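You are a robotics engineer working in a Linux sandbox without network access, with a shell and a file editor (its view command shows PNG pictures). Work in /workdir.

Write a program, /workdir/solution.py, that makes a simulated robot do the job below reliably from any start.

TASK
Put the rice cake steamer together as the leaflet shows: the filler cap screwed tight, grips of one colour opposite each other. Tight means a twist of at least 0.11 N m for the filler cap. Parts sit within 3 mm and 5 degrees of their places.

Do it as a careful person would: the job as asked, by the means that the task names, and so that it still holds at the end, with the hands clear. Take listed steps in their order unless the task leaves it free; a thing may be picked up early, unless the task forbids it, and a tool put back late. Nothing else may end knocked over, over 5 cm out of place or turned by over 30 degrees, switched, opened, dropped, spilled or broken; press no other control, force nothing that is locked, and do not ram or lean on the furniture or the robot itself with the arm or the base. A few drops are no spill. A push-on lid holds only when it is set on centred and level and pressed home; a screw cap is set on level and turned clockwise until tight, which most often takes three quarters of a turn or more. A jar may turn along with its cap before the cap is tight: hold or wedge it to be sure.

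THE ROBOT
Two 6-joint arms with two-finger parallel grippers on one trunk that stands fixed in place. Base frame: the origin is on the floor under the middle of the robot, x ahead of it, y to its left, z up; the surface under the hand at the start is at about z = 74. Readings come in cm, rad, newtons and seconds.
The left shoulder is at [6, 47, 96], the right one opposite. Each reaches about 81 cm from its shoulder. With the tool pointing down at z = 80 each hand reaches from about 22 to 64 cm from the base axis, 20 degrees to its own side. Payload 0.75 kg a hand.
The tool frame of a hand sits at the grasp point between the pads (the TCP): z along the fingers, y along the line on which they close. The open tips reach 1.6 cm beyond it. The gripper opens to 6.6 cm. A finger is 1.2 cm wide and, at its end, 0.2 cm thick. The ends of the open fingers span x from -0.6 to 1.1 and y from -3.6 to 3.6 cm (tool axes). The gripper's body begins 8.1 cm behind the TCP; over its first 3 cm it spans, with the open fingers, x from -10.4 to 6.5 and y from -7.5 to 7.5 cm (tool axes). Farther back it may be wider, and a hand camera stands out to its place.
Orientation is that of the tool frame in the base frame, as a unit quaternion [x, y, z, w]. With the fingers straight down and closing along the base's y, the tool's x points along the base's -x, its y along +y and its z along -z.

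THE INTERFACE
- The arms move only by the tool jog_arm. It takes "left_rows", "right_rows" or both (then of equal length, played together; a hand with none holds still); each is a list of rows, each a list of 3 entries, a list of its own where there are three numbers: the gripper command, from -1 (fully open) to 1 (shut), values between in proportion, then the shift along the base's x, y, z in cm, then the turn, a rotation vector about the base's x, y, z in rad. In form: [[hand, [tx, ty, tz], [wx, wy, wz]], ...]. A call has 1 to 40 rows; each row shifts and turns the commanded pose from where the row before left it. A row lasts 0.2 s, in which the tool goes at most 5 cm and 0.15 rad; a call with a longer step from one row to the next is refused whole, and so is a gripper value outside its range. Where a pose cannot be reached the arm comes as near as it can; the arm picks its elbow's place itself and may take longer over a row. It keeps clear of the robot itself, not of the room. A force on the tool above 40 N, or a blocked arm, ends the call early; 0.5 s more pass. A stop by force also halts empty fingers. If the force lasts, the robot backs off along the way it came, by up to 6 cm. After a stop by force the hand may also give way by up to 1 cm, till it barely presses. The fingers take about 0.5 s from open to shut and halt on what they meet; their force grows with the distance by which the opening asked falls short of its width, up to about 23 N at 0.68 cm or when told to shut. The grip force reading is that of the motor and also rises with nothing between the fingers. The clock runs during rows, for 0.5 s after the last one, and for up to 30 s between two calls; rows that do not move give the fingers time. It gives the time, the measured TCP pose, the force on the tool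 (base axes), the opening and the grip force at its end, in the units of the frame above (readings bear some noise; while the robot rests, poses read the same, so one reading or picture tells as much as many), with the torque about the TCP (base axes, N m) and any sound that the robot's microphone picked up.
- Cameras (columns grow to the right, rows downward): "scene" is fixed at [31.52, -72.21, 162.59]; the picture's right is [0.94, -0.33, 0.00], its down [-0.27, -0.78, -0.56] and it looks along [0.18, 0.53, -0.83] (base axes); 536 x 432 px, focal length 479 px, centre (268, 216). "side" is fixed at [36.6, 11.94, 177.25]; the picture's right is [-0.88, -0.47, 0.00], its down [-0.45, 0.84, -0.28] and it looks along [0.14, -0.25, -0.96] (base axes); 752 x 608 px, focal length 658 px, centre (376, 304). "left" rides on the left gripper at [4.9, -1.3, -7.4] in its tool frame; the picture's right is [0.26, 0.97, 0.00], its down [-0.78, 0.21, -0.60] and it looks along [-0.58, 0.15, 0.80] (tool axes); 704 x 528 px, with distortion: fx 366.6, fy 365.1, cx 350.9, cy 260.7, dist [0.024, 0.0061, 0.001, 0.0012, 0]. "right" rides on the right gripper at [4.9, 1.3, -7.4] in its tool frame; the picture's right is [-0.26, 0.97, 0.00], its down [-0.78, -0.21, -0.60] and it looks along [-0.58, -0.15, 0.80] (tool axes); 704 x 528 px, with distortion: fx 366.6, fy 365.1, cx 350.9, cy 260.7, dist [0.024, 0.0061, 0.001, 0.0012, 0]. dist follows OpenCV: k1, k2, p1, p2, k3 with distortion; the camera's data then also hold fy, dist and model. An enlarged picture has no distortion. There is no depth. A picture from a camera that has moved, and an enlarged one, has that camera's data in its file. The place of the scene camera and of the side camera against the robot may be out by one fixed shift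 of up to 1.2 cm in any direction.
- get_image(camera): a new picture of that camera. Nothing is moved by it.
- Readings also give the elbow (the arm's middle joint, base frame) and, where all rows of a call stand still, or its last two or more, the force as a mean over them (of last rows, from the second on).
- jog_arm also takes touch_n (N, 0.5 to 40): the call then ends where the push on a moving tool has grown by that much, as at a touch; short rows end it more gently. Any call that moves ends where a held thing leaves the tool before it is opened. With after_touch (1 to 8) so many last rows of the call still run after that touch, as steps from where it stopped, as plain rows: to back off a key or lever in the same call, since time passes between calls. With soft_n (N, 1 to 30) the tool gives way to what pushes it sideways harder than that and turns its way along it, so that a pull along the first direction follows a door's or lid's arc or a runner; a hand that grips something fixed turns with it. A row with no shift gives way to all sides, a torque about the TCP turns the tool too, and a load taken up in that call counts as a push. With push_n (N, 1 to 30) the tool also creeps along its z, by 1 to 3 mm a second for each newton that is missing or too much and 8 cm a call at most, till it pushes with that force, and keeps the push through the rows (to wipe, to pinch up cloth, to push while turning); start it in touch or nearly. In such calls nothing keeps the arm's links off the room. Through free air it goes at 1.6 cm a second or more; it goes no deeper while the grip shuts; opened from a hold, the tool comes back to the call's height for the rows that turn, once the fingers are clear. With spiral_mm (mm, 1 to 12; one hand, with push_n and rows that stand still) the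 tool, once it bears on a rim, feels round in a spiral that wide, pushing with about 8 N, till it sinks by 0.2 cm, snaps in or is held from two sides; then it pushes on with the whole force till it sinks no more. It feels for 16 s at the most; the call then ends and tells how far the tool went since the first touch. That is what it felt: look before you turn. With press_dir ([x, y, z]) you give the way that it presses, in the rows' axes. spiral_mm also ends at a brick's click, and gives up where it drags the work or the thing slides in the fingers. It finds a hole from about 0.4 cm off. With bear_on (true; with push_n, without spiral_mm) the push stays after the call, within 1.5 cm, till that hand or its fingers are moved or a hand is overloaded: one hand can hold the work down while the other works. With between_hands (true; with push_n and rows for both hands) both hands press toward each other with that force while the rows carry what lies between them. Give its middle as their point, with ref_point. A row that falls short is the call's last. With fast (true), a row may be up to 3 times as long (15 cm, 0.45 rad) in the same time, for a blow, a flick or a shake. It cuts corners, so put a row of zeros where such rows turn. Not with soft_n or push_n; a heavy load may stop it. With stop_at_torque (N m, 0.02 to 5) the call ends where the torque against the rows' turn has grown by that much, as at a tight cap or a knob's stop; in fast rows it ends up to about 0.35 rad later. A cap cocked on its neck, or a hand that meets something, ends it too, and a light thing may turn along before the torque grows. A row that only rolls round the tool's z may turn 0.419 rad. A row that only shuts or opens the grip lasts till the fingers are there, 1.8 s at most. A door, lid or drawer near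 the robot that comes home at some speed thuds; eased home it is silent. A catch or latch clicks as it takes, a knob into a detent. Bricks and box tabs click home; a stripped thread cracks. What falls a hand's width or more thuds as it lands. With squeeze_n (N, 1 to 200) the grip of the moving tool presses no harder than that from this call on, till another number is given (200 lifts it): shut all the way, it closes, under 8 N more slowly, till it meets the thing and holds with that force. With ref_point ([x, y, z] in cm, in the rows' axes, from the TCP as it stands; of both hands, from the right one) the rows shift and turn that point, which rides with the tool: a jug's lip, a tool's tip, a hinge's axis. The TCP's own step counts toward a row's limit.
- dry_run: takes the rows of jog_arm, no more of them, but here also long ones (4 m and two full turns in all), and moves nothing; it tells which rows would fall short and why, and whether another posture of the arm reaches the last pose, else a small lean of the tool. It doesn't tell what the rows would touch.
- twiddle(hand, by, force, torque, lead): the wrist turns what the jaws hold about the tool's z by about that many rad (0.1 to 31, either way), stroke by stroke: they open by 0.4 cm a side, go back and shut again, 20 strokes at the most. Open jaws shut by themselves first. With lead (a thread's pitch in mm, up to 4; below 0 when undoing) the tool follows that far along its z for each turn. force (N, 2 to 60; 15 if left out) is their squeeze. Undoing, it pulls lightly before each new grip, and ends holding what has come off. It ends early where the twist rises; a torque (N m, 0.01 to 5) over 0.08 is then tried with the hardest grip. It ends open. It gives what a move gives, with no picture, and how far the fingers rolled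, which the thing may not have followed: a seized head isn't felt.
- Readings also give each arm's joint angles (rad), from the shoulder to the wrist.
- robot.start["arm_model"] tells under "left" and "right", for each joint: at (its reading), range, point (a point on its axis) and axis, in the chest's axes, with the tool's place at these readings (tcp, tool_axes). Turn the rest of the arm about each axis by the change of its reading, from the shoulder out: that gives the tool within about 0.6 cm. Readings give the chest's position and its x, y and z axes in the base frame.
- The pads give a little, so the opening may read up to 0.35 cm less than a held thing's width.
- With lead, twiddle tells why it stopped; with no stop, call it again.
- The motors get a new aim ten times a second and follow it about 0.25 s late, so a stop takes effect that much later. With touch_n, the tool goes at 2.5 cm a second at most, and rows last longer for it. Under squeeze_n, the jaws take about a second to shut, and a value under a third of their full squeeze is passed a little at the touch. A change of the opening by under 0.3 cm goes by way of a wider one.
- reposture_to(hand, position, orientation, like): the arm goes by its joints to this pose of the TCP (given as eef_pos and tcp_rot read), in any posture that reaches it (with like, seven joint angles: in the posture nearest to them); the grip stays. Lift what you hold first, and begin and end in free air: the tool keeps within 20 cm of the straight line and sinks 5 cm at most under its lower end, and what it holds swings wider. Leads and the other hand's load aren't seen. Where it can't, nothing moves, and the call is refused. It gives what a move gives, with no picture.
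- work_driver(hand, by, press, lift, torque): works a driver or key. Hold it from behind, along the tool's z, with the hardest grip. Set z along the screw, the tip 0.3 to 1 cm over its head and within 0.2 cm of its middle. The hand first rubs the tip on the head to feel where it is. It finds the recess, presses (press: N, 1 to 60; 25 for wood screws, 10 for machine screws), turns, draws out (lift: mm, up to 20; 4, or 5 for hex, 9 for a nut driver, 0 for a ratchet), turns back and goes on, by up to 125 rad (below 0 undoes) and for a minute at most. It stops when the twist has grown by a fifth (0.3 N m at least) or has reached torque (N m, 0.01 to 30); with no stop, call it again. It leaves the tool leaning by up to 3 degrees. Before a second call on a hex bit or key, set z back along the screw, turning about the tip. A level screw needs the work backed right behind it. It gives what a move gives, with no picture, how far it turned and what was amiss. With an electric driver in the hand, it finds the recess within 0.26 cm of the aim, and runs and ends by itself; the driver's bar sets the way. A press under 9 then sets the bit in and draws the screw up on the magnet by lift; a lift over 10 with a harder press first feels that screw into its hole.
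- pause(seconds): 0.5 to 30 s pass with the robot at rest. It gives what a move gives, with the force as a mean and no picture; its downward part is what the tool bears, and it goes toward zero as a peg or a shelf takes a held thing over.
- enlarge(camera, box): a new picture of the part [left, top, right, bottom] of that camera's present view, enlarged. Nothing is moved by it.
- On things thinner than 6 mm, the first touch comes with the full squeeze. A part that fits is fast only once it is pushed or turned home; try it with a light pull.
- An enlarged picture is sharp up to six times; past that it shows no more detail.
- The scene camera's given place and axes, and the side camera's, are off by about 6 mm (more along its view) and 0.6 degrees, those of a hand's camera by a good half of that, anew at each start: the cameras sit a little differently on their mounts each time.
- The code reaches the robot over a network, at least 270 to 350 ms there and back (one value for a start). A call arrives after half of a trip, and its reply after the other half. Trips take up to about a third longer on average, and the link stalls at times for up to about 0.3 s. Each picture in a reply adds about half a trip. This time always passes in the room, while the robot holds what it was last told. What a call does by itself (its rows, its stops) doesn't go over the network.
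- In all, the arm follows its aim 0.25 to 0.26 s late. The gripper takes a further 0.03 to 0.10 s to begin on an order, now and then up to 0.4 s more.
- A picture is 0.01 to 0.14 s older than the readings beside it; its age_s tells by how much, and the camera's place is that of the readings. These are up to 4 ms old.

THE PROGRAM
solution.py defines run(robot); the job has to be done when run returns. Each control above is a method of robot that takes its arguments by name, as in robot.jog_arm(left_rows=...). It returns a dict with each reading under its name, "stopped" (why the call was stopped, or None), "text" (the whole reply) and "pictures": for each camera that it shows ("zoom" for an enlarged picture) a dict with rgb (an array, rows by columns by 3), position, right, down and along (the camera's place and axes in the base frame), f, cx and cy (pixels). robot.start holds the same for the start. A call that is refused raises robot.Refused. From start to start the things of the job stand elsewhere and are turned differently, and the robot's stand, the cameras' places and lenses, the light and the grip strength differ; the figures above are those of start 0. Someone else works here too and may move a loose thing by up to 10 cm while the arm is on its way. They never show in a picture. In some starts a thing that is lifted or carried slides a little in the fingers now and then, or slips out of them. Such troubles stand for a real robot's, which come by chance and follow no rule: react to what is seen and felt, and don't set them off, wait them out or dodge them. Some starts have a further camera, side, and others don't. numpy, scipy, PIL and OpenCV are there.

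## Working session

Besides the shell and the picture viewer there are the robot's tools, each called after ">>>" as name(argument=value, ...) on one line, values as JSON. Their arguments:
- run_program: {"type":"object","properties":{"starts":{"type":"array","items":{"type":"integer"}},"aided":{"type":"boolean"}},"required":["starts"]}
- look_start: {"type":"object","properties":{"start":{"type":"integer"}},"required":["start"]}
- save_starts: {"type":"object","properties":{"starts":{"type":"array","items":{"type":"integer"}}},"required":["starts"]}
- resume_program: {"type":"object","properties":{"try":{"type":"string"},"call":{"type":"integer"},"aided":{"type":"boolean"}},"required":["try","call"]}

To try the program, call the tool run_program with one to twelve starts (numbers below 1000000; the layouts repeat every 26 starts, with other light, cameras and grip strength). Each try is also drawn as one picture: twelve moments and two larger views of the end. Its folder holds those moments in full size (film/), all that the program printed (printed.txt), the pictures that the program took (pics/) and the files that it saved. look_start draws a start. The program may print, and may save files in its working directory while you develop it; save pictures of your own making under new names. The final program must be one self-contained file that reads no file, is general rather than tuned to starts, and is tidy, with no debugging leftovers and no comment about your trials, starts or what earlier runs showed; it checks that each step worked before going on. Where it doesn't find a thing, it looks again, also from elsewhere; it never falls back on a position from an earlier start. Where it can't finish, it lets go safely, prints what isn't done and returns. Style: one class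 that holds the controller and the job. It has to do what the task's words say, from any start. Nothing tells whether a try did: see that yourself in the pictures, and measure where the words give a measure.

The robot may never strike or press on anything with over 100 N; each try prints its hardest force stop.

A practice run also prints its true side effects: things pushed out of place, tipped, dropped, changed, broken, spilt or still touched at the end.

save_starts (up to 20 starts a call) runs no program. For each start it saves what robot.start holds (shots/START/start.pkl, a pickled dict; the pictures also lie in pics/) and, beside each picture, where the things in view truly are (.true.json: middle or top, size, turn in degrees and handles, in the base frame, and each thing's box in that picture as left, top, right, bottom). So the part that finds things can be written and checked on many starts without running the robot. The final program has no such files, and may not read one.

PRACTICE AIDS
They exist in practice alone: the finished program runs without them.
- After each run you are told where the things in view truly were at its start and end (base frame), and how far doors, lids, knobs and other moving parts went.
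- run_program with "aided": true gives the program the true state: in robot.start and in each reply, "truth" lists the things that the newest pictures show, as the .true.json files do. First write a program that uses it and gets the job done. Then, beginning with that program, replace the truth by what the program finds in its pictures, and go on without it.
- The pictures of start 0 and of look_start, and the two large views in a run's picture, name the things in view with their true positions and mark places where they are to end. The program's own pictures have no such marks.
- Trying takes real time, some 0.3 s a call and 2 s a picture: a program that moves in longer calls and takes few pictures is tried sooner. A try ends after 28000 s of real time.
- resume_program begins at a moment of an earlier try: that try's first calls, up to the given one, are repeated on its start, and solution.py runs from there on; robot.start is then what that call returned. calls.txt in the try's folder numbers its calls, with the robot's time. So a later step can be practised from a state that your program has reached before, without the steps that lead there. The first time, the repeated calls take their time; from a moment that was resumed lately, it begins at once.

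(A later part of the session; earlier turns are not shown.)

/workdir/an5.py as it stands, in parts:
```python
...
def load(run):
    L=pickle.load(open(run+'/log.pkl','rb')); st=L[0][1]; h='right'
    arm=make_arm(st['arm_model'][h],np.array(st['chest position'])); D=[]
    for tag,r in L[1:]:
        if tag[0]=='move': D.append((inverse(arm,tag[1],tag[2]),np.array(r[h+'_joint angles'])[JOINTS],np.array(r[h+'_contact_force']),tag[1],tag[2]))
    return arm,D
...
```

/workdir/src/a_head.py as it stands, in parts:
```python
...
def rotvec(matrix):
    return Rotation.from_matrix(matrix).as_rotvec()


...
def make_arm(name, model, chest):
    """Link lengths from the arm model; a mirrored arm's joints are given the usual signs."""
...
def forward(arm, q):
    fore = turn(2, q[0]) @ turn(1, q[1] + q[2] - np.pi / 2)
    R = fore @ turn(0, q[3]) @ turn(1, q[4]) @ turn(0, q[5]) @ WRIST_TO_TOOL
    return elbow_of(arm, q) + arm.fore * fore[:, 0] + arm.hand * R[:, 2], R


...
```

```bash
cd /workdir; cat src/dev.py; cat src/x2.py; cat src/x3.py
```

```text
import pickle, time
np.set_printoptions(precision=2, suppress=True, linewidth=200)
NAMES={'steamer pot':'pot','splash guard':'guard','steamer lid':'lid','filler cap':'cap','rubber seal':'seal','bamboo tube':'tube','woven grip':'grip'}
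def project0(pic,C,R,P):
    X=(P-C)@R; x=X[...,0]/X[...,2]; y=X[...,1]/X[...,2]; k1,k2,p1,p2,k3=pic['dist']; r2=x*x+y*y; k=1+r2*(k1+r2*(k2+r2*k3))
    return np.stack([(x*k+2*p1*x*y+p2*(r2+2*x*x))*pic['f']+pic['cx']-.5,(y*k+p1*(r2+2*y*y)+2*p2*x*y)*pic['fy']+pic['cy']-.5],-1)
def blobs0(rgb,size):
    g=np.log(rgb.astype(np.float32).mean(2)+10)
    bg=cv2.morphologyEx(g,cv2.MORPH_CLOSE,cv2.getStructuringElement(cv2.MORPH_ELLIPSE,(size,size)))
    m=(bg-g>.6).astype(np.uint8); n,lab,st,ce=cv2.connectedComponentsWithStats(m)
    return ce[(st[:,4]>3)&(st[:,4]>.55*st[:,2]*st[:,3])&(st[:,2]<size)]
class Dev(Steamer):
    def __init__(s,robot):
        super().__init__(robot); s.pics=[]; s.truth=robot.start['truth']; s.out=open('log.txt','w')
        for t in s.truth: s.things.append(Record(kind=NAMES[t['name']],p=np.r_[t['centre'][:2],t['foot_top_z'][0]],yaw=np.radians(t['yaw']+45),placed=False))
        T=np.array([t.p for t in s.things if t.kind=='tube']); s.rack=T[0]+(T[0]-T[1])*.3,T[3]+(T[3]-T[2])*.3
        s.fixtures=[(p[0],p[1],-9,2.8,75.2) for p in np.linspace(*s.rack,12)]+[(p[0],p[1],-9,1,79) for p in T]
        s.pot,s.guard,s.lid,s.cap=[[t for t in s.things if t.kind==k][0] for k in('pot','guard','lid','cap')]
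    def log(s,*a): print(*a,file=s.out,flush=True)
    def snap(s,arm,tag):
        r=s.robot.get_image(camera=arm.name); s.truth=r['truth']; pic=r['pictures'][arm.name]
        s.pics.append(dict(tag=tag,hand=arm.name,pic=pic,q=s.motors(arm),opening=s.opening(arm),truth=s.truth,hold=arm.hold and dict(kind=arm.hold.thing.kind,foot=arm.hold.foot,axis=arm.hold.axis))); return pic
    def true_of(s,kind,p,truth=None):
        c=[t for t in truth or s.truth if NAMES[t['name']]==kind]
        if not c: return None,None
        t=min(c,key=lambda t:norm(np.array(t['centre'])-p-UP*SHAPES[kind].height/2)); return np.array(t['centre'])-UP*SHAPES[kind].height/2,t
    def note(s,tag,arm,thing):
        p,t=s.true_of(thing.kind,s.held_foot(arm) if arm.hold else thing.p,s.state.get('truth'))
        s.log('%.0f'%s.state['time_s'],tag,arm.name,thing.kind,'est',s.held_foot(arm) if arm.hold else thing.p,'true',p,t and (t['tilt'],t['yaw']),'open',s.opening(arm),'F',s.state[arm.name+'_contact_force'],s.state['stopped'],[l for l in s.state['text'].split('\n') if 'sound' in l or 'hear' in l])
    def locate(s,arm,thing):
        s.snap(arm,'locate '+thing.kind); p,t=s.true_of(thing.kind,thing.p)
        if t is None: return
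        s.log('   locate',thing.kind,p,p-thing.p,t['tilt']); thing.p=np.r_[p[:2],t['foot_top_z'][0]]; thing.yaw=np.radians(t['yaw']+45)
    def check_hold(s,arm):
        s.snap(arm,'hold '+arm.hold.thing.kind); thing=arm.hold.thing; s.note('hold',arm,thing)
        f,t=s.true_of(thing.kind,s.held_foot(arm)); p,R=s.pose(arm)
        if t and norm(f-s.held_foot(arm))<2: arm.hold.foot=R.T@(f-p)
    def follow(s,arm,path,touching=False):
        ok=super().follow(arm,path,touching); p,R=s.pose(arm)
        s.log('      move',arm.name[0],len(path),path[-1][0],'miss',p-path[-1][0],np.round(1e3*rotvec(R@path[-1][1].T)),'lag',arm.lag,'fr',arm.friction,s.state['stopped'] or ''); return ok
    def calibrate(s,arm,thing):
        az=bearing(thing.p-arm.shoulder); O=[]
        for back,z,swing,tilt in((12,97,0,0),(8,95,1.1,0),(8,95,-1.1,0),(6,91,0,.5),(7,91,.5,.25),(7,91,-.5,.25)):
            R=orient(az+swing,tilt); p=thing.p-back*heading(az); p[2]=z
            s.travel(arm,within_reach(arm,p-heading(az)*0,R)-heading(az)*1.5,R); pic=s.snap(arm,'cal'); p,R=s.reading(arm); C=p+R@arm.mount[0]; Rc=R@arm.mount[1]
            f,t=s.true_of(thing.kind,thing.p); thing.p=np.r_[f[:2],74]; a0=np.radians(t['yaw'])
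            if thing.kind=='guard': M=np.vstack([ring(r,.42,n,a0) for r,n in((2.8,8),(5,16),(7.2,24))])+thing.p; B=blobs0(pic['rgb'],21)
            else: M=np.vstack([ring(5.8,5.8,4,a0+np.pi/4),[0,0,3.07]])+thing.p; B=blobs0(pic['rgb'],55)
            uv=project0(pic,C,Rc,M); tree=cKDTree(B); sh=(B[None]-uv[:,None]).reshape(-1,2); sh=sh[norm(sh,axis=1)<80]
            if not len(sh): continue
            cur=uv+sh[np.exp(-(tree.query(uv[None]+sh[:,None])[0]/4)**2/2).sum(1).argmax()]; x=np.zeros(6); pr=lambda x:project0(pic,C+x[:3],rot(x[3:])@Rc,M)
            for th in((6,4,3,2) if len(M)>5 else (14,8,4)):
                dd,i=tree.query(cur); ok=dd<th
                if ok.sum()<4: break
                x=optimize.least_squares(lambda x:np.r_[(pr(x)-B[i])[ok].ravel(),x[:3]*.05],x,loss='soft_l1',f_scale=.5).x; cur=pr(x)
            if ok.sum()>=(20 if len(M)>5 else 4): O.append((pic,s.motors(arm),M[ok],B[i][ok]))
        pri=np.r_[.05,.03,.03,.08,.05,.05,[.35]*3,[.008]*3]; m=arm.given_mount
        def res(x):
            E=[]
            for pic,q,M,uv in O:
                p,R=forward(arm,q+x[:6]); E.append((project0(pic,p+R@(m[0]+x[6:9]),R@rot(x[9:])@m[1],M)-uv).ravel()*(5/len(M))**.5/.5)
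            return np.concatenate(E+[x/pri])
        r=optimize.least_squares(res,np.zeros(12),x_scale=pri,loss='soft_l1',f_scale=2); x=r.x
        arm.offsets=x[:6]; arm.mount=m[0]+x[6:9],rot(x[9:])@m[1]; s.log('cal',arm.name,len(O),1e3*x[:6],x[6:9],1e3*x[9:],np.sqrt(np.mean(r.fun**2)))
    def save(s):
        for p in s.pics: p['pic']=dict(p['pic'],rgb=cv2.imencode('.png',p['pic']['rgb'])[1])
        for a in s.arms: a.hold=None
        pickle.dump(dict(arms={a.name:vars(a) for a in s.arms},pics=s.pics),open('pics.pkl','wb'))
    def carry(s,arm,thing,spot):
        spot=np.array(spot,float); plan=s.plan_carry(arm,thing,spot); s.log('carry',thing.kind,thing.p,spot,plan)
        s.pick(arm,thing,plan); s.put_down(arm,spot,plan.final)
    def drag(s,arm,goal):
        pot=s.pot; goal=np.array(goal,float); u=(goal-pot.p)/norm(goal-pot.p); a=pot.p+7.3*u; b=goal+8.6*u
        for tilt in np.radians([0,10,20,28,36,45]):
            poses=[]
            for c in(a,b):
                R=orient(bearing(c-arm.shoulder),tilt); poses.append((c+6.3*UP-FINGER_END*R[:,2],R))
            if max(stretch(arm,p+4*UP,R) for p,R in poses)<58: break
        s.log('drag',np.degrees(tilt)); arm.grip=1
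        s.travel(arm,poses[0][0]+5*UP,poses[0][1]); s.locate(arm,pot); s.glide(arm,*poses[0]); s.glide(arm,*poses[1],1.0,touching=True); s.note('dragged',arm,pot)
        s.glide(arm,poses[1][0]-2*u,poses[1][1]); s.rise(arm,6); pot.p=goal; s.locate(arm,pot)
    def insert(s,arm,thing,seat,entry,release,error=(0,0,0)):
        plan=s.plan_carry(arm,thing,seat()+release*UP,lift=entry-release+2,tilts=(0,) if thing.kind=='cap' else (0,10,20,28,36,45)); s.log('INSERT',thing.kind,thing.p,seat(),plan,'error',error)
        s.pick(arm,thing,plan); az=plan.final
        s.travel(arm,*s.held_pose(arm,seat()+(entry+4)*UP+2*heading(az),az)); s.check_hold(arm)
        s.glide(arm,*s.held_pose(arm,seat()+(entry+2)*UP,az)); s.check_hold(arm); goal=seat()+error
        for z in(1,.4): s.glide(arm,*s.held_pose(arm,goal+(entry+z)*UP,az),.4)
        s.settle(arm,*s.held_pose(arm,goal+(entry+.4)*UP,az),.08,2); s.note('hover',arm,thing); s.log('   goal',goal+entry*UP)
        s.glide(arm,*s.held_pose(arm,goal+max(entry-1,release-.15)*UP,az),.2,touching=True); s.note('entered',arm,thing); s.snap(arm,'entered '+thing.kind)
        if entry-1>release: s.glide(arm,*s.held_pose(arm,goal+(release-.15)*UP,az),.5,touching=True); s.note('down',arm,thing); s.snap(arm,'down '+thing.kind)
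        if thing.kind=='cap':
            for k in range(3):
                s.state=s.robot.twiddle(hand=arm.name,by=12,force=15,torque=.16,lead=2); s.log(s.state['text']); s.note('twiddled',arm,thing)
                if 'rise' in s.state['text'] or s.state['stopped']: break
            arm.grip=1-2*s.opening(arm)/6.6; s.infer_aim(arm)
        s.let_go(arm); thing.p=seat(); s.note('released',arm,thing); s.snap(arm,'released '+thing.kind)
        s.rise(arm,min(entry-release,9)+4); s.locate(arm,thing); thing.placed=True
    def job(s):
        L,R=s.arms; near=lambda k,x,y:min([t for t in s.things if t.kind==k],key=lambda t:apart(t.p,[x,y,0]))
        s.park(L); s.calibrate(R,s.guard); s.park(R); s.calibrate(L,s.lid); s.park(L)
        s.insert(R,s.guard,lambda:s.pot.p+LEDGE*UP,4,1.5)
        s.drag(R,[58,-33,74]); s.locate(R,s.guard)
        s.carry(L,s.lid,[53,0,74])
        s.insert(R,s.lid,lambda:s.pot.p+7.5*UP,1,0)
        s.insert(R,s.cap,lambda:s.lid.p+2.6*UP,.5,0); s.locate(R,s.lid)
        E=[(0,0,0),(.1,0,0),(0,.2,0),(-.3,0,0)]
        for k in range(4):
            seal=min([t for t in s.things if t.kind=='seal' and not t.placed],key=lambda t:apart(t.p,R.shoulder))
            if apart(seal.p,R.shoulder)>69: s.carry(L,seal,[52,-4,74])
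            s.insert(R,seal,lambda:nozzles(s.lid)[k],4.47,0,E[k]); s.locate(R,s.lid)
        tubes=[]
        for k in range(4):
            tube=min([t for t in s.things if t.kind=='tube' and not t.placed],key=lambda t:t.p[1])
            s.insert(R,tube,lambda:nozzles(s.lid)[k]+1.2*UP,3.27,0,E[k]); s.locate(R,s.lid); tubes.append(tube)
        for k in range(4):
            grip=min([t for t in s.things if t.kind=='grip' and not t.placed],key=lambda t:apart(t.p,R.shoulder))
            if apart(grip.p,R.shoulder)>66: s.carry(L,grip,[50,-4,74])
            s.insert(R,grip,lambda:tubes[k].p,12,3.5,E[k]); s.locate(R,s.lid)
        s.park(R)
def run(robot):
    d=Dev(robot)
    try: d.job()
    except Exception:
        import traceback; d.log(traceback.format_exc()); print(traceback.format_exc()[-500:])
    d.save()
import pickle
def run(robot):
    s=Steamer(robot); arm=s.right; s.fixtures=[(0,0,-9,1,0)]; s.left.parked=True
    g=[t for t in robot.start['truth'] if t['name']=='splash guard'][0]['centre']; kind={54.9:0,58.2:1,60.2:2}[g[0]]
    s.travel(arm,np.array([57.,-36,92]),orient(.2,.2)); q=inverse(arm,*arm.aim); log=[]; aim=[forward(arm,q)]
    def go(d,n=2,hold=2):
        rows=[]
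        for k in range(n):
            q[:]+=np.array(d)/n; p,R=forward(arm,q); rows.append([-1,list(p-aim[0][0]),list(rotvec(R@aim[0][1].T))]); aim[0]=p,R
        s.state=robot.jog_arm(right_rows=rows+[[-1,[0,0,0],[0,0,0]]]*hold)
        log.append((q.copy(),s.motors(arm),np.array(s.state['right_joint angles'])[JOINTS],s.state['right_contact_force'],s.state['right_torque']))
    go(np.zeros(6))
    for j in ([1,2],[0,4,3,5],[])[kind]:
        e=np.eye(6)[j]; st=(.002,.006,.003,.002,.002,.002)[j]; m=10 if kind==0 else 6
        for sign,c in((1,m),(-1,m+4),(1,m+2)):
            for _ in range(c): go(sign*st*e)
        if kind==0:
            for a,n in((.05,1),(-.05,1),(.05,2),(-.05,2),(.05,8),(-.05,8),(.1,1),(-.1,1),(.1,4),(-.1,4)): go(a*e*(1.0 if j==2 else .8),n)
    if kind==2:
        for sign,c in((-1,25),(1,25),(-1,25)):
            for _ in range(c):
                p,R=aim[0]; go(inverse(arm,p+sign*.2*UP,R)-q,1,1)
        for _ in range(4): go(np.zeros(6),1,10)
    pickle.dump(log,open('log.pkl','wb'))
```

```bash
cd /workdir; python -c "import matplotlib; print(matplotlib.__version__)"; cat > an10.py <<'E'
import pickle,numpy as np
np.set_printoptions(precision=1,suppress=True,linewidth=200)
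for s in (3,):
    L=pickle.load(open(f'runs/010_start{s}/log.pkl','rb'))
    q0=L[0][0]
    for i,(qc,q,qr,F,T) in enumerate(L):
        print(i,1e3*(qc-q0)[[1,2]],1e3*(q-q0),1e3*(q-qc)[[1,2]],np.array(F))
E
python an10.py
```

```text
0 [0. 0.] [ 2.1 11.1  7.6 -2.4  3.8  3.6] [11.1  7.6] [-6.7 -1.  -0.3]
1 [6. 0.] [ 2.2 23.6 -4.9 -1.9  7.7  3.5] [17.6 -4.9] [-8.6 -2.7 -0.7]
2 [12.  0.] [ 2.7 23.9 -4.1 -2.6  2.7  4.2] [11.9 -4.1] [-0.7  0.2  2. ]
3 [18.  0.] [ 0.5 33.4 -3.2  3.6 -0.3 -2.3] [15.4 -3.2] [-3.8 -0.9  0. ]
4 [24.  0.] [ 1.6 39.6 -5.  -0.   3.9  0.4] [15.6 -5. ] [-2.5 -1.7  1.1]
5 [30.  0.] [ 1.4 46.2 -4.9 -1.9  1.4  3. ] [16.2 -4.9] [-4.4 -1.4  0.3]
6 [36.  0.] [ 0.4 53.4 -6.6  0.1  9.7  1.2] [17.4 -6.6] [-6.4 -1.  -0.4]
7 [42.  0.] [ 1.  57.9 -6.1 -1.8  7.2  0.8] [15.9 -6.1] [-3.3 -1.   0.6]
8 [48.  0.] [ 2.  64.6 -6.9 -3.7  5.4  2.5] [16.6 -6.9] [-1.5 -0.5  1.9]
9 [54.  0.] [ 0.9 69.9 -4.1 -0.7  1.1 -1.8] [15.9 -4.1] [-2.7 -0.7  1. ]
10 [60.  0.] [ 1.1 78.5 -6.4  0.8  4.7 -4.1] [18.5 -6.4] [-4.3 -1.2  0.2]
11 [54.  0.] [ 1.3 77.9 -6.7 -1.2  9.8 -1.2] [23.9 -6.7] [-6.5 -1.1  0. ]
12 [48.  0.] [  0.7  80.4 -11.7   0.9  10.   -2.6] [ 32.4 -11.7] [ 3.1 -0.7  0.8]
13 [42.  0.] [  0.5  79.7 -10.4   0.9   9.5  -2.7] [ 37.7 -10.4] [-0.1  0.4 -0.4]
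14 [36.  0.] [  0.6  79.7 -10.6   0.4   5.8  -2.5] [ 43.7 -10.6] [ 6.1  0.8 -1.2]
15 [30.  0.] [  0.4  78.  -10.3   1.   11.1  -2.9] [ 48.  -10.3] [-1.1 -0.5 -3.2]
16 [24.  0.] [ -0.4  78.  -13.1   3.5  13.6  -6.6] [ 54.  -13.1] [ 1.6 -0.9 -2.6]
17 [18.  0.] [  0.4  76.1 -12.6  -1.6  11.5  -3.9] [ 58.1 -12.6] [ 4.9  0.3 -2.6]
18 [12.  0.] [  0.8  66.7 -13.7  -1.5   9.9   2.4] [ 54.7 -13.7] [ 7.8  0.7 -0.3]
19 [6. 0.] [  0.7  66.1 -14.5  -1.2  13.3   2.2] [ 60.1 -14.5] [ 1.3  0.8 -3.4]
20 [0. 0.] [  0.5  56.4 -15.9  -0.9  10.1   3.7] [ 56.4 -15.9] [ 6.   1.4 -1.7]
21 [-6.  0.] [  0.9  50.3 -13.5  -1.2  11.9   4.2] [ 56.3 -13.5] [ 4.6  0.9 -3.5]
22 [-12.   0.] [  0.4  38.2 -10.1  -2.9   6.7   4.3] [ 50.2 -10.1] [10.7  2.2 -0.3]
23 [-18.   0.] [-0.5 35.5 -8.4 -0.6  5.4  0.5] [53.5 -8.4] [ 5.5  1.5 -1. ]
24 [-24.   0.] [ -0.5  33.5 -10.6  -0.6   9.7   0.5] [ 57.5 -10.6] [ 3.   0.3 -4.3]
25 [-18.   0.] [-1.2 31.5 -8.6  1.6  7.3 -1.2] [49.5 -8.6] [ 7.8  1.2 -1.8]
26 [-12.   0.] [-1.2 31.2 -8.   1.6  7.1 -1.2] [43.2 -8. ] [ 6.4  1.6 -0.4]
27 [-6.  0.] [-1.1 31.8 -9.5  1.5  7.9 -1.1] [37.8 -9.5] [-2.9  0.1 -1.5]
28 [0. 0.] [-1.  31.9 -4.8  1.3  1.1 -0.8] [31.9 -4.8] [5.2 1.5 0.9]
29 [6. 0.] [-0.5 31.5 -3.6  1.1  0.2 -0.3] [25.5 -3.6] [ 2.2 -0.4  0. ]
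30 [12.  0.] [-0.8 30.7 -2.3  1.7  4.  -0.7] [18.7 -2.3] [-3.1 -0.5 -1. ]
31 [18.  0.] [ 0.3 37.2 -4.5 -2.5  4.1  2. ] [19.2 -4.5] [-8.  -1.7 -0.5]
32 [24.  0.] [ 0.1 41.4 -6.5 -1.9  5.9  1.6] [17.4 -6.5] [-4.4 -1.3  0.7]
33 [30.  0.] [ 1.8 43.6 -6.8 -4.5  4.2  4.3] [13.6 -6.8] [ 1.  -0.4  1.6]
34 [36.  0.] [ 0.4 56.3 -7.1  0.   7.4  1.5] [20.3 -7.1] [-8.3 -1.4 -0.7]
35 [42.  0.] [  1.9  65.  -10.4  -3.9   8.5   4.4] [ 23.  -10.4] [-9.4 -1.9 -1.7]
36 [48.  0.] [  1.3  67.9 -12.1  -3.5   9.3   3.7] [ 19.9 -12.1] [-4.9 -1.1  0.1]
37 [88.  0.] [  1.4 108.2 -12.6  -0.4  11.5   2.9] [ 20.2 -12.6] [-3.  -1.2  1. ]
38 [48.  0.] [  1.2 108.4 -19.6  -2.7  16.6   1.6] [ 60.4 -19.6] [ 3.  0. -2.]
39 [88.  0.] [  1.6 112.1 -21.   -2.5  16.2   1.9] [ 24.1 -21. ] [-8.4 -2.1  0.2]
40 [48.  0.] [  1.9 106.2 -21.   -3.4  16.2   4.6] [ 58.2 -21. ] [ 6.   1.4 -2. ]
41 [88.  0.] [  1.7 104.7  -5.6  -3.4   2.3   4.5] [16.7 -5.6] [-0.4 -0.6  2.6]
42 [48.  0.] [  1.1 104.6  -8.   -2.7   8.7   1.5] [56.6 -8. ] [ 4.8  0.3 -2.7]
43 [128.   0.] [  2.8 147.2 -10.5  -2.8   4.9   5.7] [ 19.2 -10.5] [-1.7 -0.8  1.7]
44 [48.  0.] [  1.3 100.8  -8.   -1.    8.3   1.1] [52.8 -8. ] [ 6.7  1.9 -1.7]
45 [128.   0.] [  0.9 139.6  -5.9   1.4   3.5  -0. ] [11.6 -5.9] [ 0.4 -0.2  1.7]
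46 [48.  0.] [  2.3 102.9 -11.3  -3.4   9.8   3. ] [ 54.9 -11.3] [ 6.8  1.4 -1.6]
47 [48.  3.] [  1.3 100.8  -9.1  -1.5   5.5   1.3] [ 52.8 -12.1] [ 6.   1.3 -2.4]
48 [48.  6.] [ 1.1 99.2 -6.6 -1.5  4.6  1.1] [ 51.2 -12.6] [ 8.8  1.7 -1.5]
49 [48.  9.] [ 1.8 99.  -4.1 -3.3  6.5  2.5] [ 51.  -13.1] [ 9.5  1.7 -1. ]
50 [48. 12.] [ 1.  96.9  3.2  1.4  0.8 -2.2] [48.9 -8.8] [ 7.8  2.1 -1.4]
51 [48. 15.] [ 1.2 95.7  5.8 -5.1  2.1  0.7] [47.7 -9.2] [ 7.8  0.9 -1. ]
52 [48. 18.] [ 1.5 95.2  6.  -5.1  2.4  0.9] [ 47.2 -12. ] [ 4.8  0.5 -1.7]
53 [48. 21.] [ 1.4 95.5 10.4 -4.6  1.6  0.7] [ 47.5 -10.6] [8.  1.7 0. ]
54 [48. 24.] [ 1.2 95.3  9.6 -3.8  8.6  0.1] [ 47.3 -14.4] [ 0.4  0.2 -1.5]
55 [48. 27.] [ 1.4 95.   9.1 -3.8  9.5  0.3] [ 47.  -17.9] [ 2.8  0.7 -1.9]
56 [48. 30.] [ 0.8 94.2 14.6 -3.5  6.7 -0.4] [ 46.2 -15.4] [ 7.6  1.7 -0.3]
57 [48. 27.] [ 1.5 94.5 16.1 -3.3  6.9  0.3] [ 46.5 -10.9] [ 2.5  0.9 -2.2]
58 [48. 24.] [ 1.6 93.2 17.5 -3.6  4.9  0.5] [45.2 -6.5] [ 1.8  1.  -2.6]
59 [48. 21.] [ 1.  92.9 14.  -3.5  8.6 -0.2] [44.9 -7. ] [-1.9 -1.3 -3.2]
60 [48. 18.] [ 0.9 92.9 12.2 -3.5 10.4 -0.3] [44.9 -5.8] [-0.3  0.1 -2.1]
61 [48. 15.] [ 1.  91.9 11.5 -1.8  7.9 -0.9] [43.9 -3.5] [ 1.3  0.4 -0.6]
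62 [48. 12.] [ 0.9 91.2  8.8 -2.3  7.4 -0.8] [43.2 -3.2] [-3.2 -0.1 -2.1]
63 [48.  9.] [ 0.4 90.8  2.4 -0.4 10.  -4.1] [42.8 -6.6] [-3.3 -0.9 -3.1]
64 [48.  6.] [-0.1 91.1  0.4 -0.3 11.7 -4.6] [43.1 -5.6] [-1.   0.3 -2. ]
65 [48.  3.] [ 0.2 88.3 -7.4 -1.7 12.3 -1.8] [ 40.3 -10.4] [-3.7 -1.7 -1.9]
66 [48.  0.] [  1.1  89.7 -11.4  -4.3  13.2   0.1] [ 41.7 -11.4] [-2.1 -0.6 -1. ]
67 [48. -3.] [  1.4  89.  -11.8  -4.6  12.3   0.5] [41.  -8.8] [-2.8 -0.9 -2.2]
68 [48. -6.] [  2.3  89.6 -20.1  -0.8  15.5  -0.3] [ 41.6 -14.1] [-0.9  0.2 -0.3]
69 [48. -9.] [  1.2  89.9 -22.1   1.1  12.9  -2.1] [ 41.9 -13.1] [ 3.4  0.9 -1.2]
70 [ 48. -12.] [  1.   89.6 -22.3   1.1  13.4  -2.3] [ 41.6 -10.3] [ 0.6  0.5 -0.4]
71 [48. -9.] [  1.2  89.3 -21.9   0.8  11.3  -2.1] [ 41.3 -12.9] [ 5.3  1.9 -0.1]
72 [48. -6.] [  1.   88.2 -15.8   0.6   4.4  -2.1] [40.2 -9.8] [7.1 1.2 1. ]
73 [48. -3.] [  0.1  87.9 -11.9   1.2   4.7  -3.3] [39.9 -8.9] [7.7 1.3 0. ]
74 [48.  0.] [ -0.2  86.7 -10.1   1.3   4.1  -3.5] [ 38.7 -10.1] [ 1.4  0.  -0.8]
75 [48.  3.] [ 0.4 84.7 -4.9  1.2  0.9 -3. ] [36.7 -7.9] [ 7.1  2.  -0.4]
76 [48.  6.] [ 1.3 85.5 -5.6 -4.6  9.6  0.4] [ 37.5 -11.6] [-1.5 -0.9 -1.6]
77 [48.  9.] [ 1.3 85.5 -5.6 -4.6  9.6  0.4] [ 37.5 -14.6] [4.3 1.5 1.7]
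78 [48. 12.] [ 1.6 86.   1.7 -4.4  3.7  0.8] [ 38.  -10.3] [5.7 0.8 0.3]
79 [48. 15.] [ 1.5 83.7  9.1 -4.4 -1.3  0.7] [35.7 -5.9] [2.8 1.3 0.2]
80 [48. 18.] [ 0.9 84.4 12.5 -3.9 -1.4 -0.1] [36.4 -5.5] [ 6.5  1.4 -0.7]
81 [48. 21.] [ 1.  85.  16.1 -3.4 -1.6 -0.2] [37.  -4.9] [ 1.9  0.  -0.5]
82 [48. 24.] [ 1.3 84.  18.7 -3.1 -1.3  0. ] [36.  -5.3] [6.7 1.2 0.2]
83 [48. 74.] [ 1.8 84.3 57.8 -3.9  5.8 -0.8] [ 36.3 -16.2] [ 1.7  0.7 -0.7]
84 [48. 24.] [ 1.7 83.  19.7 -4.4  6.8  0.9] [35.  -4.3] [-4.4 -0.1 -2.4]
85 [48. 74.] [ 1.1 82.6 64.4 -1.1  4.5 -4.7] [34.6 -9.6] [ 6.7  0.7 -0.3]
86 [48. 24.] [ 1.5 83.1 20.7 -2.4  5.5  3.8] [35.1 -3.3] [-1.6 -2.  -1.2]
87 [48. 74.] [ 1.4 82.2 52.4 -2.6  7.1  2.2] [ 34.2 -21.6] [ 0.6 -0.8 -0.4]
88 [48. 24.] [ 2.3 81.5 19.4 -5.1  4.7  3.8] [33.5 -4.6] [-1.1 -0.1 -1. ]
89 [ 48. 124.] [  7.5  81.9 106.   -3.1   4.2  10.9] [ 33.9 -18. ] [4.  1.1 1.3]
90 [48. 24.] [ 7.9 83.2  9.8 -1.5 12.2  9.8] [ 35.2 -14.2] [-5.7 -1.  -1.8]
91 [ 48. 124.] [  5.7  81.7 111.5  -4.5   5.1   7.7] [ 33.7 -12.5] [4.4 1.5 1.8]
92 [48. 24.] [ 4.2 82.  18.6 -3.2  4.8  6.9] [34.  -5.4] [-5.9  0.2 -0.9]Traceback (most recent call last):
  File "<string>", line 1, in <module>
    import matplotlib; print(matplotlib.__version__)
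    ^^^^^^^^^^^^^^^^^
ModuleNotFoundError: No module named 'matplotlib'
```

```bash
cd /workdir; cat > an10.py <<'E'
import pickle,numpy as np,sys
exec(open('src/a_head.py').read())
np.set_printoptions(precision=1,suppress=True,linewidth=200)
s=int(sys.argv[1])
st=pickle.load(open(f'shots/{s}/start.pkl','rb'))
arm=make_arm('right',st['arm_model']['right'],np.array(st['chest position']))
L=pickle.load(open(f'runs/010_start{s}/log.pkl','rb'))
q0=L[0][0]
for i,(qc,q,qr,F,T) in enumerate(L):
    pc,Rc=forward(arm,qc); p,R=forward(arm,q)
    print(i,np.round(1e3*(qc-q0)).astype(int),'err',1e3*(q-qc),'rd',1e3*(qr-q),'dp',10*(p-pc),'dr',1e3*rotvec(R@Rc.T))
E
python an10.py 6
```

```text
0 [0 0 0 0 0 0] err [ 1.7  8.  10.3 -0.1  2.   0.3] rd [-0.5  0.   0.6 -1.4 -0.4  0. ] dp [-3.7  0.1 -7.7] dr [-4.4 19.9  1.4]
1 [2 0 0 0 0 0] err [-0.3  8.  10.3 -0.6  0.1  2.5] rd [-0.5  1.  -1.3 -0.9  1.5 -2.2] dp [-3.  -1.  -7.6] dr [-4.  17.9 -2.6]
2 [4 0 0 0 0 0] err [-2.4 12.3  1.6  1.4  2.2  1.6] rd [-0.4  0.7  0.3 -0.9 -0.6 -1.3] dp [-1.1 -1.3 -7.1] dr [-1.9 16.1 -4.4]
3 [6 0 0 0 0 0] err [-3.5 12.6  0.8  1.4  2.8  0.6] rd [ 0.7  0.4 -0.9 -0.9  0.8 -0.3] dp [-0.9 -1.8 -7. ] dr [-2.1 16.1 -4.4]
4 [8 0 0 0 0 0] err [-3.5 13.5 -1.3  1.   4.1  2.7] rd [ 0.7 -0.4  0.3 -0.5 -0.5 -1.4] dp [-0.6 -1.8 -6.8] dr [-2.1 16.1 -6.4]
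5 [10  0  0  0  0  0] err [-2.  13.1 -1.2 -1.1  4.3 -1.3] rd [-0.8  1.9  0.1  1.6  2.3 -0.4] dp [-0.7 -1.5 -6.7] dr [-5.  15.6 -0.5]
6 [12  0  0  0  0  0] err [-2.7 12.5 -0.4 -1.2  4.3 -2. ] rd [-1.1  2.5 -2.6  1.7  2.3  0.3] dp [-0.8 -1.9 -6.6] dr [-5.2 15.6 -0.5]
7 [10  0  0  0  0  0] err [-0.6 13.1 -1.9 -1.2  5.  -1.9] rd [-1.2  1.9 -3.2  1.7  1.6  0.2] dp [-0.8 -0.8 -6.5] dr [-5.2 15.6  1.5]
8 [8 0 0 0 0 0] err [ 1.5 13.9 -3.1 -1.2  5.5 -1.7] rd [-1.3  1.1 -1.9  1.7  1.1  0. ] dp [-0.9  0.4 -6.5] dr [-5.2 15.6  3.5]
9 [6 0 0 0 0 0] err [ 2.8 14.  -3.3 -1.1  5.6 -2.4] rd [-0.6  2.  -3.7  1.6  3.  -1.3] dp [-1.   1.1 -6.5] dr [-5.1 15.6  5.5]
10 [4 0 0 0 0 0] err [ 0.9 15.2 -4.   3.3  2.5 -2. ] rd [ 0.3  0.8 -3.  -0.8  1.  -1.7] dp [-0.2  1.  -6.8] dr [-0.3 14.1  1.9]
11 [2 0 0 0 0 0] err [ 0.8 17.1 -6.4  4.   5.  -4.3] rd [ 0.4 -1.1  1.4 -1.5 -1.4  0.6] dp [-0.1  1.1 -7.1] dr [-0.5 16.1  4. ]
12 [0 0 0 0 0 0] err [ 0.6 16.6 -4.1  1.8  3.7 -1.6] rd [-0.4 -0.6 -0.9  2.6 -0.1 -2.1] dp [-0.4  0.6 -7.5] dr [-2.  16.1  1.6]
13 [-2  0  0  0  0  0] err [ 1.2 16.3 -2.9  2.2  2.8 -3.1] rd [-1.  -0.2 -0.1  2.3  0.8 -2.6] dp [-0.6  0.9 -7.7] dr [-2.  16.1  3.6]
14 [-4  0  0  0  0  0] err [ 2.5 16.1 -2.9  2.4  6.8  0.1] rd [-0.3 -0.1 -2.1  0.1  1.8 -1.8] dp [-1.5  1.4 -7.8] dr [-2.  20.1  1.7]
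15 [-6  0  0  0  0  0] err [ 2.3 16.8 -5.   2.6  8.3 -0.2] rd [-0.1  1.2 -0.  -0.2  0.3 -1.5] dp [-1.2  1.4 -7.5] dr [-1.7 20.1  1.7]
16 [-8  0  0  0  0  0] err [ 0.6 17.5 -6.2  3.   8.7 -0. ] rd [ 0.6  0.5 -0.8 -0.5 -0.1 -1.7] dp [-0.8  0.7 -7.5] dr [-1.3 20.2 -0.3]
17 [-6  0  0  0  0  0] err [-1.5 18.1 -7.5  3.1  9.5 -0.1] rd [ 0.7 -0.1  0.5 -0.6  1.1 -1.6] dp [-0.4 -0.4 -7.4] dr [-1.3 20.2 -2.3]
18 [-4  0  0  0  0  0] err [-3.4 18.5 -8.2  3.   9.7  0.1] rd [ 0.6 -0.5  0.2 -0.5  0.9 -1.7] dp [-0.1 -1.3 -7.4] dr [-1.3 20.2 -4.3]
19 [-2  0  0  0  0  0] err [-3.8 18.8 -8.4  2.9  9.6 -0.3] rd [-0.  -0.8  0.4 -0.4  1.  -1.4] dp [ 0.  -1.5 -7.5] dr [-1.6 20.1 -4.3]
20 [0 0 0 0 0 0] err [-3.8 18.9 -8.5  2.7  9.7 -0.2] rd [-0.   1.1  0.5 -0.2  0.9  0.5] dp [ 0.  -1.5 -7.5] dr [-1.8 20.1 -4.3]
21 [2 0 0 0 0 0] err [-3.1 18.8 -5.4  1.7  0.8 -1.2] rd [-0.7  1.3 -1.6  0.8  2.8 -0.5] dp [ 0.9 -1.2 -8.1] dr [-1.6 14.1 -2.4]
22 [4 0 0 0 0 0] err [-1.5 19.2 -5.4  1.4  2.4  0.5] rd [-1.3  0.8 -1.6  1.1  1.2 -2.2] dp [ 0.4 -0.5 -8.4] dr [-2.1 16.1 -2.4]
23 [6 0 0 0 0 0] err [-1.7 19.3 -4.2  1.2  1.1  0.4] rd [ 0.9  0.7 -0.9  1.3  2.5 -2.1] dp [ 0.3 -0.6 -8.8] dr [-2.3 16.1 -2.4]
24 [8 0 0 0 0 0] err [-1.  19.7 -4.5  0.6  1.   3.4] rd [ 0.2  0.3 -0.5  1.9  0.6 -3.1] dp [ 0.3 -0.3 -8.9] dr [-2.3 16.1 -4.4]
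25 [8 0 0 0 2 0] err [-1.6 19.4 -3.6  2.3  8.3  0.1] rd [ 0.8  0.7 -1.4  0.2  2.3  0.2] dp [-1.3 -0.7 -9.3] dr [-3.1 24.  -2.4]
26 [8 0 0 0 4 0] err [-1.5 20.  -5.   2.3  7.1  0.2] rd [ 0.7  0.  -2.   0.2  1.5  0.1] dp [-0.7 -0.6 -9.1] dr [-2.7 22.  -2.3]
27 [8 0 0 0 6 0] err [-1.4 20.6 -6.6  2.3  6.2  0.3] rd [ 0.6 -0.5 -0.4  0.2  0.4  0. ] dp [-0.1 -0.4 -8.8] dr [-2.3 20.1 -2.3]
28 [8 0 0 0 8 0] err [-1.2 20.9 -7.5  2.2  4.7  0.5] rd [ 0.4  1.1 -0.5  0.3 -0.1 -0.2] dp [ 0.4 -0.2 -8.6] dr [-1.8 18.1 -2.3]
29 [ 8  0  0  0 10  0] err [-0.7 20.  -6.9  2.9  8.9  0.7] rd [-0.1  2.  -1.2 -0.4  1.7 -0.4] dp [-0.7  0.  -8.6] dr [-2.  22.1 -2.2]
30 [ 8  0  0  0 12  0] err [-0.6 20.8 -8.1  2.9  7.4  0.9] rd [-0.2  1.2  0.1 -0.4  1.2 -0.5] dp [-0.1  0.2 -8.5] dr [-1.5 20.2 -2.2]
31 [ 8  0  0  0 10  0] err [-0.3 20.6 -7.5  2.8  8.9  1.1] rd [ 0.5  1.4 -0.5 -0.4  1.7 -0.8] dp [-0.6  0.2 -8.7] dr [-2.  22.1 -2.2]
32 [8 0 0 0 8 0] err [ 0.5 20.9 -7.6  0.5 11.   2.8] rd [-0.3  1.1 -0.4  2.   1.6 -2.5] dp [-0.9  0.1 -8.8] dr [-4.4 23.9 -2.5]
33 [8 0 0 0 6 0] err [ 0.5 21.  -7.4  0.5 12.7  2.8] rd [-0.3  1.  -0.6  2.   0.9 -2.5] dp [-1.3  0.  -9. ] dr [-4.9 25.8 -2.5]
34 [8 0 0 0 4 0] err [ 0.6 20.8 -6.9  0.2 12.4  3.1] rd [-0.4  1.2 -1.2  0.3  3.2 -2.8] dp [-1.4  0.  -9.1] dr [-5.1 25.8 -2.5]
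35 [8 0 0 0 2 0] err [ 0.4 21.  -7.3  0.2 14.6  2.8] rd [-0.2  1.  -2.7  0.3  3.  -2.5] dp [-1.7 -0.1 -9.2] dr [-5.5 27.7 -2.5]
36 [8 0 0 0 0 0] err [ 0.5 21.  -7.7 -0.1 15.   3. ] rd [-0.3  2.  -2.3  0.6  2.6 -2.7] dp [-1.7 -0.1 -9.1] dr [-5.8 27.7 -2.6]
37 [ 8  0  0  0 -2  0] err [ 0.4 21.4 -5.4  0.3  0.   2.7] rd [-0.2  1.6 -2.6  0.2  3.6 -2.4] dp [ 0.6  0.4 -9.5] dr [-2.8 15.8 -2.3]
38 [ 8  0  0  0 -4  0] err [ 0.2 21.1 -3.4  0.5  0.4  0.4] rd [ 0.   1.9 -3.6 -0.   3.2 -0.1] dp [ -0.    0.2 -10. ] dr [-3.4 17.7 -0.3]
39 [ 8  0  0  0 -6  0] err [ 0.  21.  -2.2  0.6  1.3  0.2] rd [ 0.2  2.1 -4.8 -0.1  4.3  0.1] dp [ -0.5   0.  -10.3] dr [-3.9 19.7 -0.3]
40 [ 8  0  0  0 -8  0] err [ 0.  21.  -2.2  0.6  3.3  0.2] rd [ 0.2  2.1 -4.8 -0.1  4.3  0.1] dp [ -0.9  -0.1 -10.4] dr [-4.3 21.6 -0.3]
41 [ 8  0  0  0 -6  0] err [ 0.  21.1 -2.   0.6  1.   0.2] rd [ 0.2  2.  -3.  -0.1  4.6  0.1] dp [ -0.5   0.  -10.4] dr [-3.9 19.7 -0.3]
42 [ 8  0  0  0 -4  0] err [ 0.  21.9 -2.7  0.8  0.8  0.1] rd [ 0.2  1.1 -2.3 -0.3  2.8  0.2] dp [ -0.3   0.1 -10.7] dr [-3.6 19.7 -0.3]
43 [ 8  0  0  0 -2  0] err [ 0.1 21.3 -1.6  0.8 -1.6  0.2] rd [ 0.1  1.7 -1.4 -0.3  2.2  0.1] dp [ -0.1   0.2 -10.6] dr [-3.2 17.8 -0.3]
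44 [8 0 0 0 0 0] err [-0.1 22.2 -2.4  1.1 -1.6  0.1] rd [ 0.3  0.8 -0.6 -0.6  0.1  0.2] dp [  0.    0.2 -10.8] dr [-3.  18.  -0.5]
45 [8 0 0 0 2 0] err [-0.7 22.6 -2.2  4.3  1.5 -1.7] rd [-0.1  0.4 -0.8  0.2  0.1  0. ] dp [ -0.7   0.3 -11.2] dr [-1.2 22.2 -0.2]
46 [8 0 0 0 4 0] err [ 0.2 22.6 -1.5  1.8 -1.   0.1] rd [-1.   0.4  0.5  2.6  0.5 -1.8] dp [ -0.4   0.3 -11.3] dr [-2.7 20.  -0.4]
47 [8 0 0 0 6 0] err [ 0.  21.6  0.2 -2.4 -3.1 -0.5] rd [ 0.2  1.4 -1.2 -0.2  2.7  0.8] dp [ -0.2  -0.5 -11.2] dr [-6.4 17.7  1.2]
48 [8 0 0 0 8 0] err [ 0.3 22.1 -0.5  0.4  0.6  0.7] rd [-0.1  0.9 -0.6  0.1  2.  -2.4] dp [ -0.9   0.  -11.4] dr [-4.4 21.9 -0.5]
49 [8 0 0 2 8 0] err [ 0.2 22.4 -1.2 -1.6  1.1  0.6] rd [-0.   0.7  0.2  0.1  1.4 -2.3] dp [ -0.8  -0.3 -11.3] dr [-6.3 21.4  0. ]
50 [8 0 0 4 8 0] err [ 0.5 22.3 -1.5 -3.6  1.5  0.9] rd [-0.2  0.7 -1.5  0.1  1.1 -2.6] dp [ -0.7  -0.6 -11.2] dr [-8.2 21.   0.6]
51 [8 0 0 6 8 0] err [ 1.2 22.5 -2.2 -5.6  2.  -0.4] rd [-1.   0.5 -0.8  0.   0.6 -1.3] dp [ -0.6  -0.5 -11.1] dr [-10.3  20.6   3.1]
52 [8 0 0 8 8 0] err [ 1.4 22.1 -2.1 -7.6  2.4 -0.2] rd [-1.2  0.9 -0.9  0.1  2.2 -1.5] dp [ -0.6  -0.8 -10.9] dr [-12.1  20.1   3.6]
53 [ 8  0  0 10  8  0] err [ 1.9 23.3 -4.7 -1.   4.7  1.1] rd [-1.7 -0.3 -0.3  1.5 -0.1 -2.8] dp [ -0.7   0.7 -10.8] dr [-5.9 22.6  1.1]
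54 [ 8  0  0 12  8  0] err [ 1.8 23.9 -6.  -3.   5.4  1. ] rd [-1.6 -0.9  1.   1.5 -0.8 -2.7] dp [ -0.5   0.3 -10.7] dr [-7.8 22.2  1.6]
55 [ 8  0  0 10  8  0] err [ 1.9 22.5 -3.8 -1.3  2.6  1.2] rd [-1.7  0.5 -1.2  1.7  2.  -4.9] dp [ -0.5   0.7 -10.6] dr [-5.7 20.6  1.1]
56 [8 0 0 8 8 0] err [ 1.9 23.  -4.2  0.7  2.6  1.2] rd [-1.7  0.1 -0.8  1.7  2.  -4.9] dp [ -0.5   1.  -10.7] dr [-3.8 21.   0.5]
57 [8 0 0 6 8 0] err [ 1.7 22.9 -4.1  2.8  2.5  1. ] rd [-1.5  0.1 -1.   1.7  2.1 -4.7] dp [ -0.6   1.3 -10.7] dr [-1.9 21.4 -0. ]
58 [8 0 0 4 8 0] err [ 1.3 22.8 -3.6  4.9  2.1  0.5] rd [-1.1  0.2 -1.4  1.6  2.5 -4.2] dp [ -0.7   1.4 -10.8] dr [-0.  21.9 -0.6]
59 [8 0 0 2 8 0] err [ 0.8 23.9 -5.5  1.5  9.7 -2. ] rd [-0.6 -0.9  0.5  0.9 -0.1 -1.7] dp [ -1.5   0.4 -11. ] dr [-5.1 27.6  2.3]
60 [8 0 0 0 8 0] err [ 1.  24.1 -6.6  3.5 10.5 -1.8] rd [-0.7 -1.1 -0.4  1.   1.1 -1.9] dp [ -1.4   0.8 -10.8] dr [-3.3 28.   1.7]
61 [ 8  0  0 -2  8  0] err [ 0.8 23.1 -5.8  5.3  8.7 -1.9] rd [-0.6 -0.1 -1.3  1.2  2.9 -1.8] dp [ -1.3   1.1 -10.5] dr [-1.2 26.4  1.2]
62 [ 8  0  0 -4  8  0] err [ 0.5 23.5 -6.   7.3  8.6 -2.2] rd [-0.3 -0.5 -1.   1.1  3.  -1.5] dp [ -1.3   1.3 -10.6] dr [ 0.7 26.9  0.6]
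63 [ 8  0  0 -6  8  0] err [ 0.  23.5 -6.   4.2  3.1 -0.8] rd [ 0.2 -0.5 -1.1 -0.7  1.5 -2.9] dp [ -0.1   0.8 -10.5] dr [-0.8 20.9 -0.4]
64 [ 8  0  0 -8  8  0] err [-0.1 23.3 -4.9  6.2  2.2 -0.9] rd [ 0.3 -0.3 -2.1 -0.7  2.4 -2.8] dp [ -0.3   1.  -10.7] dr [ 1.1 21.4 -0.9]
65 [ 8  0  0 -6  8  0] err [-0.2 22.7 -3.3  4.3  1.2 -1. ] rd [ 0.4  0.3 -1.7 -0.8  3.4 -2.7] dp [ -0.4   0.6 -10.9] dr [-0.8 20.9 -0.4]
66 [ 8  0  0 -4  8  0] err [-0.5 23.3 -4.3  2.8  3.5 -3.5] rd [ 0.7 -0.3 -0.8 -1.3  1.1  1.8] dp [ -0.5   0.1 -10.9] dr [-3.1 22.5  2.1]
67 [ 8  0  0 -2  8  0] err [-0.5 23.1 -3.5  0.8  3.  -3.5] rd [ 0.7 -0.1 -1.5 -1.3  1.6  1.8] dp [ -0.5  -0.2 -11. ] dr [-4.9 22.1  2.7]
68 [8 0 0 0 8 0] err [-0.4 23.  -2.6 -1.2  2.2 -3.4] rd [ 0.6  0.  -0.4 -1.3  0.4  1.7] dp [ -0.5  -0.6 -11.2] dr [-6.8 21.6  3.2]
69 [8 0 0 2 8 0] err [ 1.1 22.7 -3.9 -0.7  9.5 -0.8] rd [-0.9  0.3 -1.1  1.2  2.1 -0.9] dp [ -1.8   0.1 -10.9] dr [-7.1 27.4  2.1]
70 [8 0 0 4 8 0] err [ 1.1 23.2 -5.4 -2.7 10.5 -0.9] rd [-0.9 -0.2  0.4  1.2 -0.9 -0.8] dp [ -1.5  -0.3 -10.7] dr [-9.  26.9  2.6]
71 [8 0 0 6 8 0] err [ 1.3 22.7 -4.3 -5.   7.9 -0.6] rd [-1.1  0.4 -2.7  1.5  1.7 -1.1] dp [ -1.2  -0.5 -10.7] dr [-10.7  24.5   3.1]
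72 [8 0 0 8 8 0] err [ 1.3 22.7 -4.3 -7.   7.9 -0.6] rd [-1.1  0.4 -0.7  1.5  1.7 -1.1] dp [ -1.1  -0.9 -10.7] dr [-12.5  24.1   3.7]
73 [8 0 0 8 8 2] err [ 0.4 22.6 -3.8  1.6  6.5 -2.6] rd [-0.2  0.4 -3.2 -0.1  3.1 -1.1] dp [ -1.2   0.2 -10.8] dr [-4.6 24.9  2.5]
74 [8 0 0 8 8 4] err [ 0.2 21.8 -2.8  1.4  4.3 -4.7] rd [-0.   1.3 -4.3  0.1  5.3 -1. ] dp [ -1.    0.1 -10.6] dr [-4.8 22.8  4.5]
75 [8 0 0 8 8 6] err [-0.3 23.3 -6.4  1.1  8.5 -1. ] rd [ 0.5 -0.3 -1.6 -1.6  1.1  0.3] dp [ -0.8  -0.2 -10.4] dr [-4.8 25.   0.3]
76 [8 0 0 8 8 8] err [-0.2 23.7 -8.4  1.1 10.1 -2.8] rd [ 0.4 -0.7  0.3 -1.6 -0.5  0.1] dp [ -0.6  -0.1 -10. ] dr [-5.1 24.9  2.3]
77 [ 8  0  0  8  8 10] err [ -0.1  24.2 -10.    1.1  11.2  -4.7] rd [ 0.3 -1.2  2.  -1.6 -1.6  0. ] dp [-0.4  0.  -9.8] dr [-5.5 24.8  4.2]
78 [ 8  0  0  8  8 12] err [ 0.5 22.3 -6.2 -2.7  5.6  3.3] rd [-0.3  2.7 -3.8  0.2  4.   0. ] dp [-0.2 -0.3 -9.8] dr [-6.7 20.7 -2. ]
79 [ 8  0  0  8  8 10] err [ 0.9 22.7 -7.2 -2.8  6.2  5.6] rd [-0.7  2.3 -2.8  0.2  3.4 -0.3] dp [-0.1 -0.1 -9.7] dr [-6.3 20.8 -3.9]
80 [8 0 0 8 8 8] err [ 1.2 23.3 -8.2 -2.2  6.6  1.8] rd [-1.   1.8 -1.8 -0.3  3.  -1.5] dp [-0.   0.2 -9.7] dr [-6.5 20.8  0. ]
81 [8 0 0 8 8 6] err [ 1.2 23.1 -7.3 -2.2  5.8  3.8] rd [-1.   1.9 -2.8 -0.3  3.7 -1.5] dp [-0.1  0.2 -9.9] dr [-6.1 20.9 -1.9]
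82 [8 0 0 8 8 4] err [ 1.3 22.9 -6.5 -2.2  5.3  5.9] rd [-1.1  2.1 -3.5 -0.3  4.3 -1.6] dp [ -0.2   0.2 -10. ] dr [-5.7 20.9 -3.9]
83 [8 0 0 8 8 2] err [ 1.2 23.2 -7.1 -2.2  5.6  7.8] rd [-1.   1.8 -2.9 -0.3  2.  -1.5] dp [ -0.1   0.2 -10. ] dr [-5.4 21.  -5.8]
84 [8 0 0 8 8 0] err [ 0.9 23.6 -7.3 -1.5  5.3  3.1] rd [-0.7  1.4 -2.7 -1.   2.3  0.2] dp [ -0.    0.2 -10.1] dr [-5.6 20.8 -1.7]
85 [ 8  0  0  8  8 -2] err [ 0.1 25.  -9.9 -0.8  8.5  2. ] rd [ 0.1  0.1  1.9 -1.7 -0.9  3.3] dp [  0.1  -0.1 -10.1] dr [-5.6 22.9 -1.6]
86 [ 8  0  0  8  8 -4] err [ 0.4 24.5 -8.7 -0.9  7.8  4.3] rd [-0.2  0.6  0.7 -1.6 -0.2  3. ] dp [ -0.1   0.  -10.2] dr [-5.2 23.  -3.6]
87 [ 8  0  0  8  8 -6] err [ 1.2 23.2 -5.7 -3.1  4.4  4. ] rd [-1.   1.8 -2.3  0.6  1.2  0.3] dp [ -0.2   0.  -10.4] dr [-7.  20.8 -1.8]
88 [ 8  0  0  8  8 -8] err [ 1.2 23.3 -5.6 -3.1  4.1  6. ] rd [-1.   1.7 -1.5  0.6  1.5 -1.7] dp [ -0.2   0.  -10.5] dr [-6.6 20.9 -3.8]
89 [ 8  0  0  8  8 -6] err [ 1.2 23.2 -5.7 -3.1  4.4  4. ] rd [-1.   1.8 -2.3  0.6  1.2 -1.7] dp [ -0.2   0.  -10.4] dr [-7.  20.8 -1.8]
90 [ 8  0  0  8  8 -4] err [ 1.2 23.2 -5.7 -3.1  4.4  2. ] rd [-1.   1.8 -2.3  0.6  1.2 -1.7] dp [ -0.2   0.  -10.4] dr [-7.4 20.7  0.1]
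91 [ 8  0  0  8  8 -2] err [ 1.2 23.2 -5.7 -3.1  4.4 -0. ] rd [-1.   1.8 -2.3  0.6  1.2 -1.7] dp [ -0.2   0.  -10.4] dr [-7.8 20.6  2.1]
92 [8 0 0 8 8 0] err [ 1.2 23.  -5.  -2.9  3.9 -4.2] rd [-1.   2.  -2.   0.4  1.7  0.5] dp [ -0.3   0.  -10.5] dr [-8.4 20.5  6. ]
93 [8 0 0 8 8 2] err [ 0.8 24.  -6.9 -3.4  6.7  1.6] rd [-0.6  1.  -0.1 -0.1 -1.1 -0.3] dp [ -0.3  -0.3 -10.5] dr [-8.1 22.5  0.1]
94 [8 0 0 8 8 4] err [ 1.  24.4 -7.6 -3.4  7.  -0.2] rd [-0.8  0.6  0.6 -0.1 -1.4 -0.5] dp [ -0.2  -0.2 -10.5] dr [-8.5 22.4  2.1]
95 [8 0 0 8 8 6] err [ 1.  24.1 -7.1 -3.4  6.8 -2.2] rd [ 1.2  0.9  0.  -0.1 -1.2 -0.5] dp [ -0.3  -0.2 -10.5] dr [-8.9 22.4  4. ]
96 [8 0 0 8 8 8] err [ 1.2 23.9 -6.4 -3.5  6.3 -3.9] rd [ 1.   1.1 -0.6 -0.  -0.7 -0.8] dp [ -0.4  -0.1 -10.6] dr [-9.3 22.3  6. ]
```

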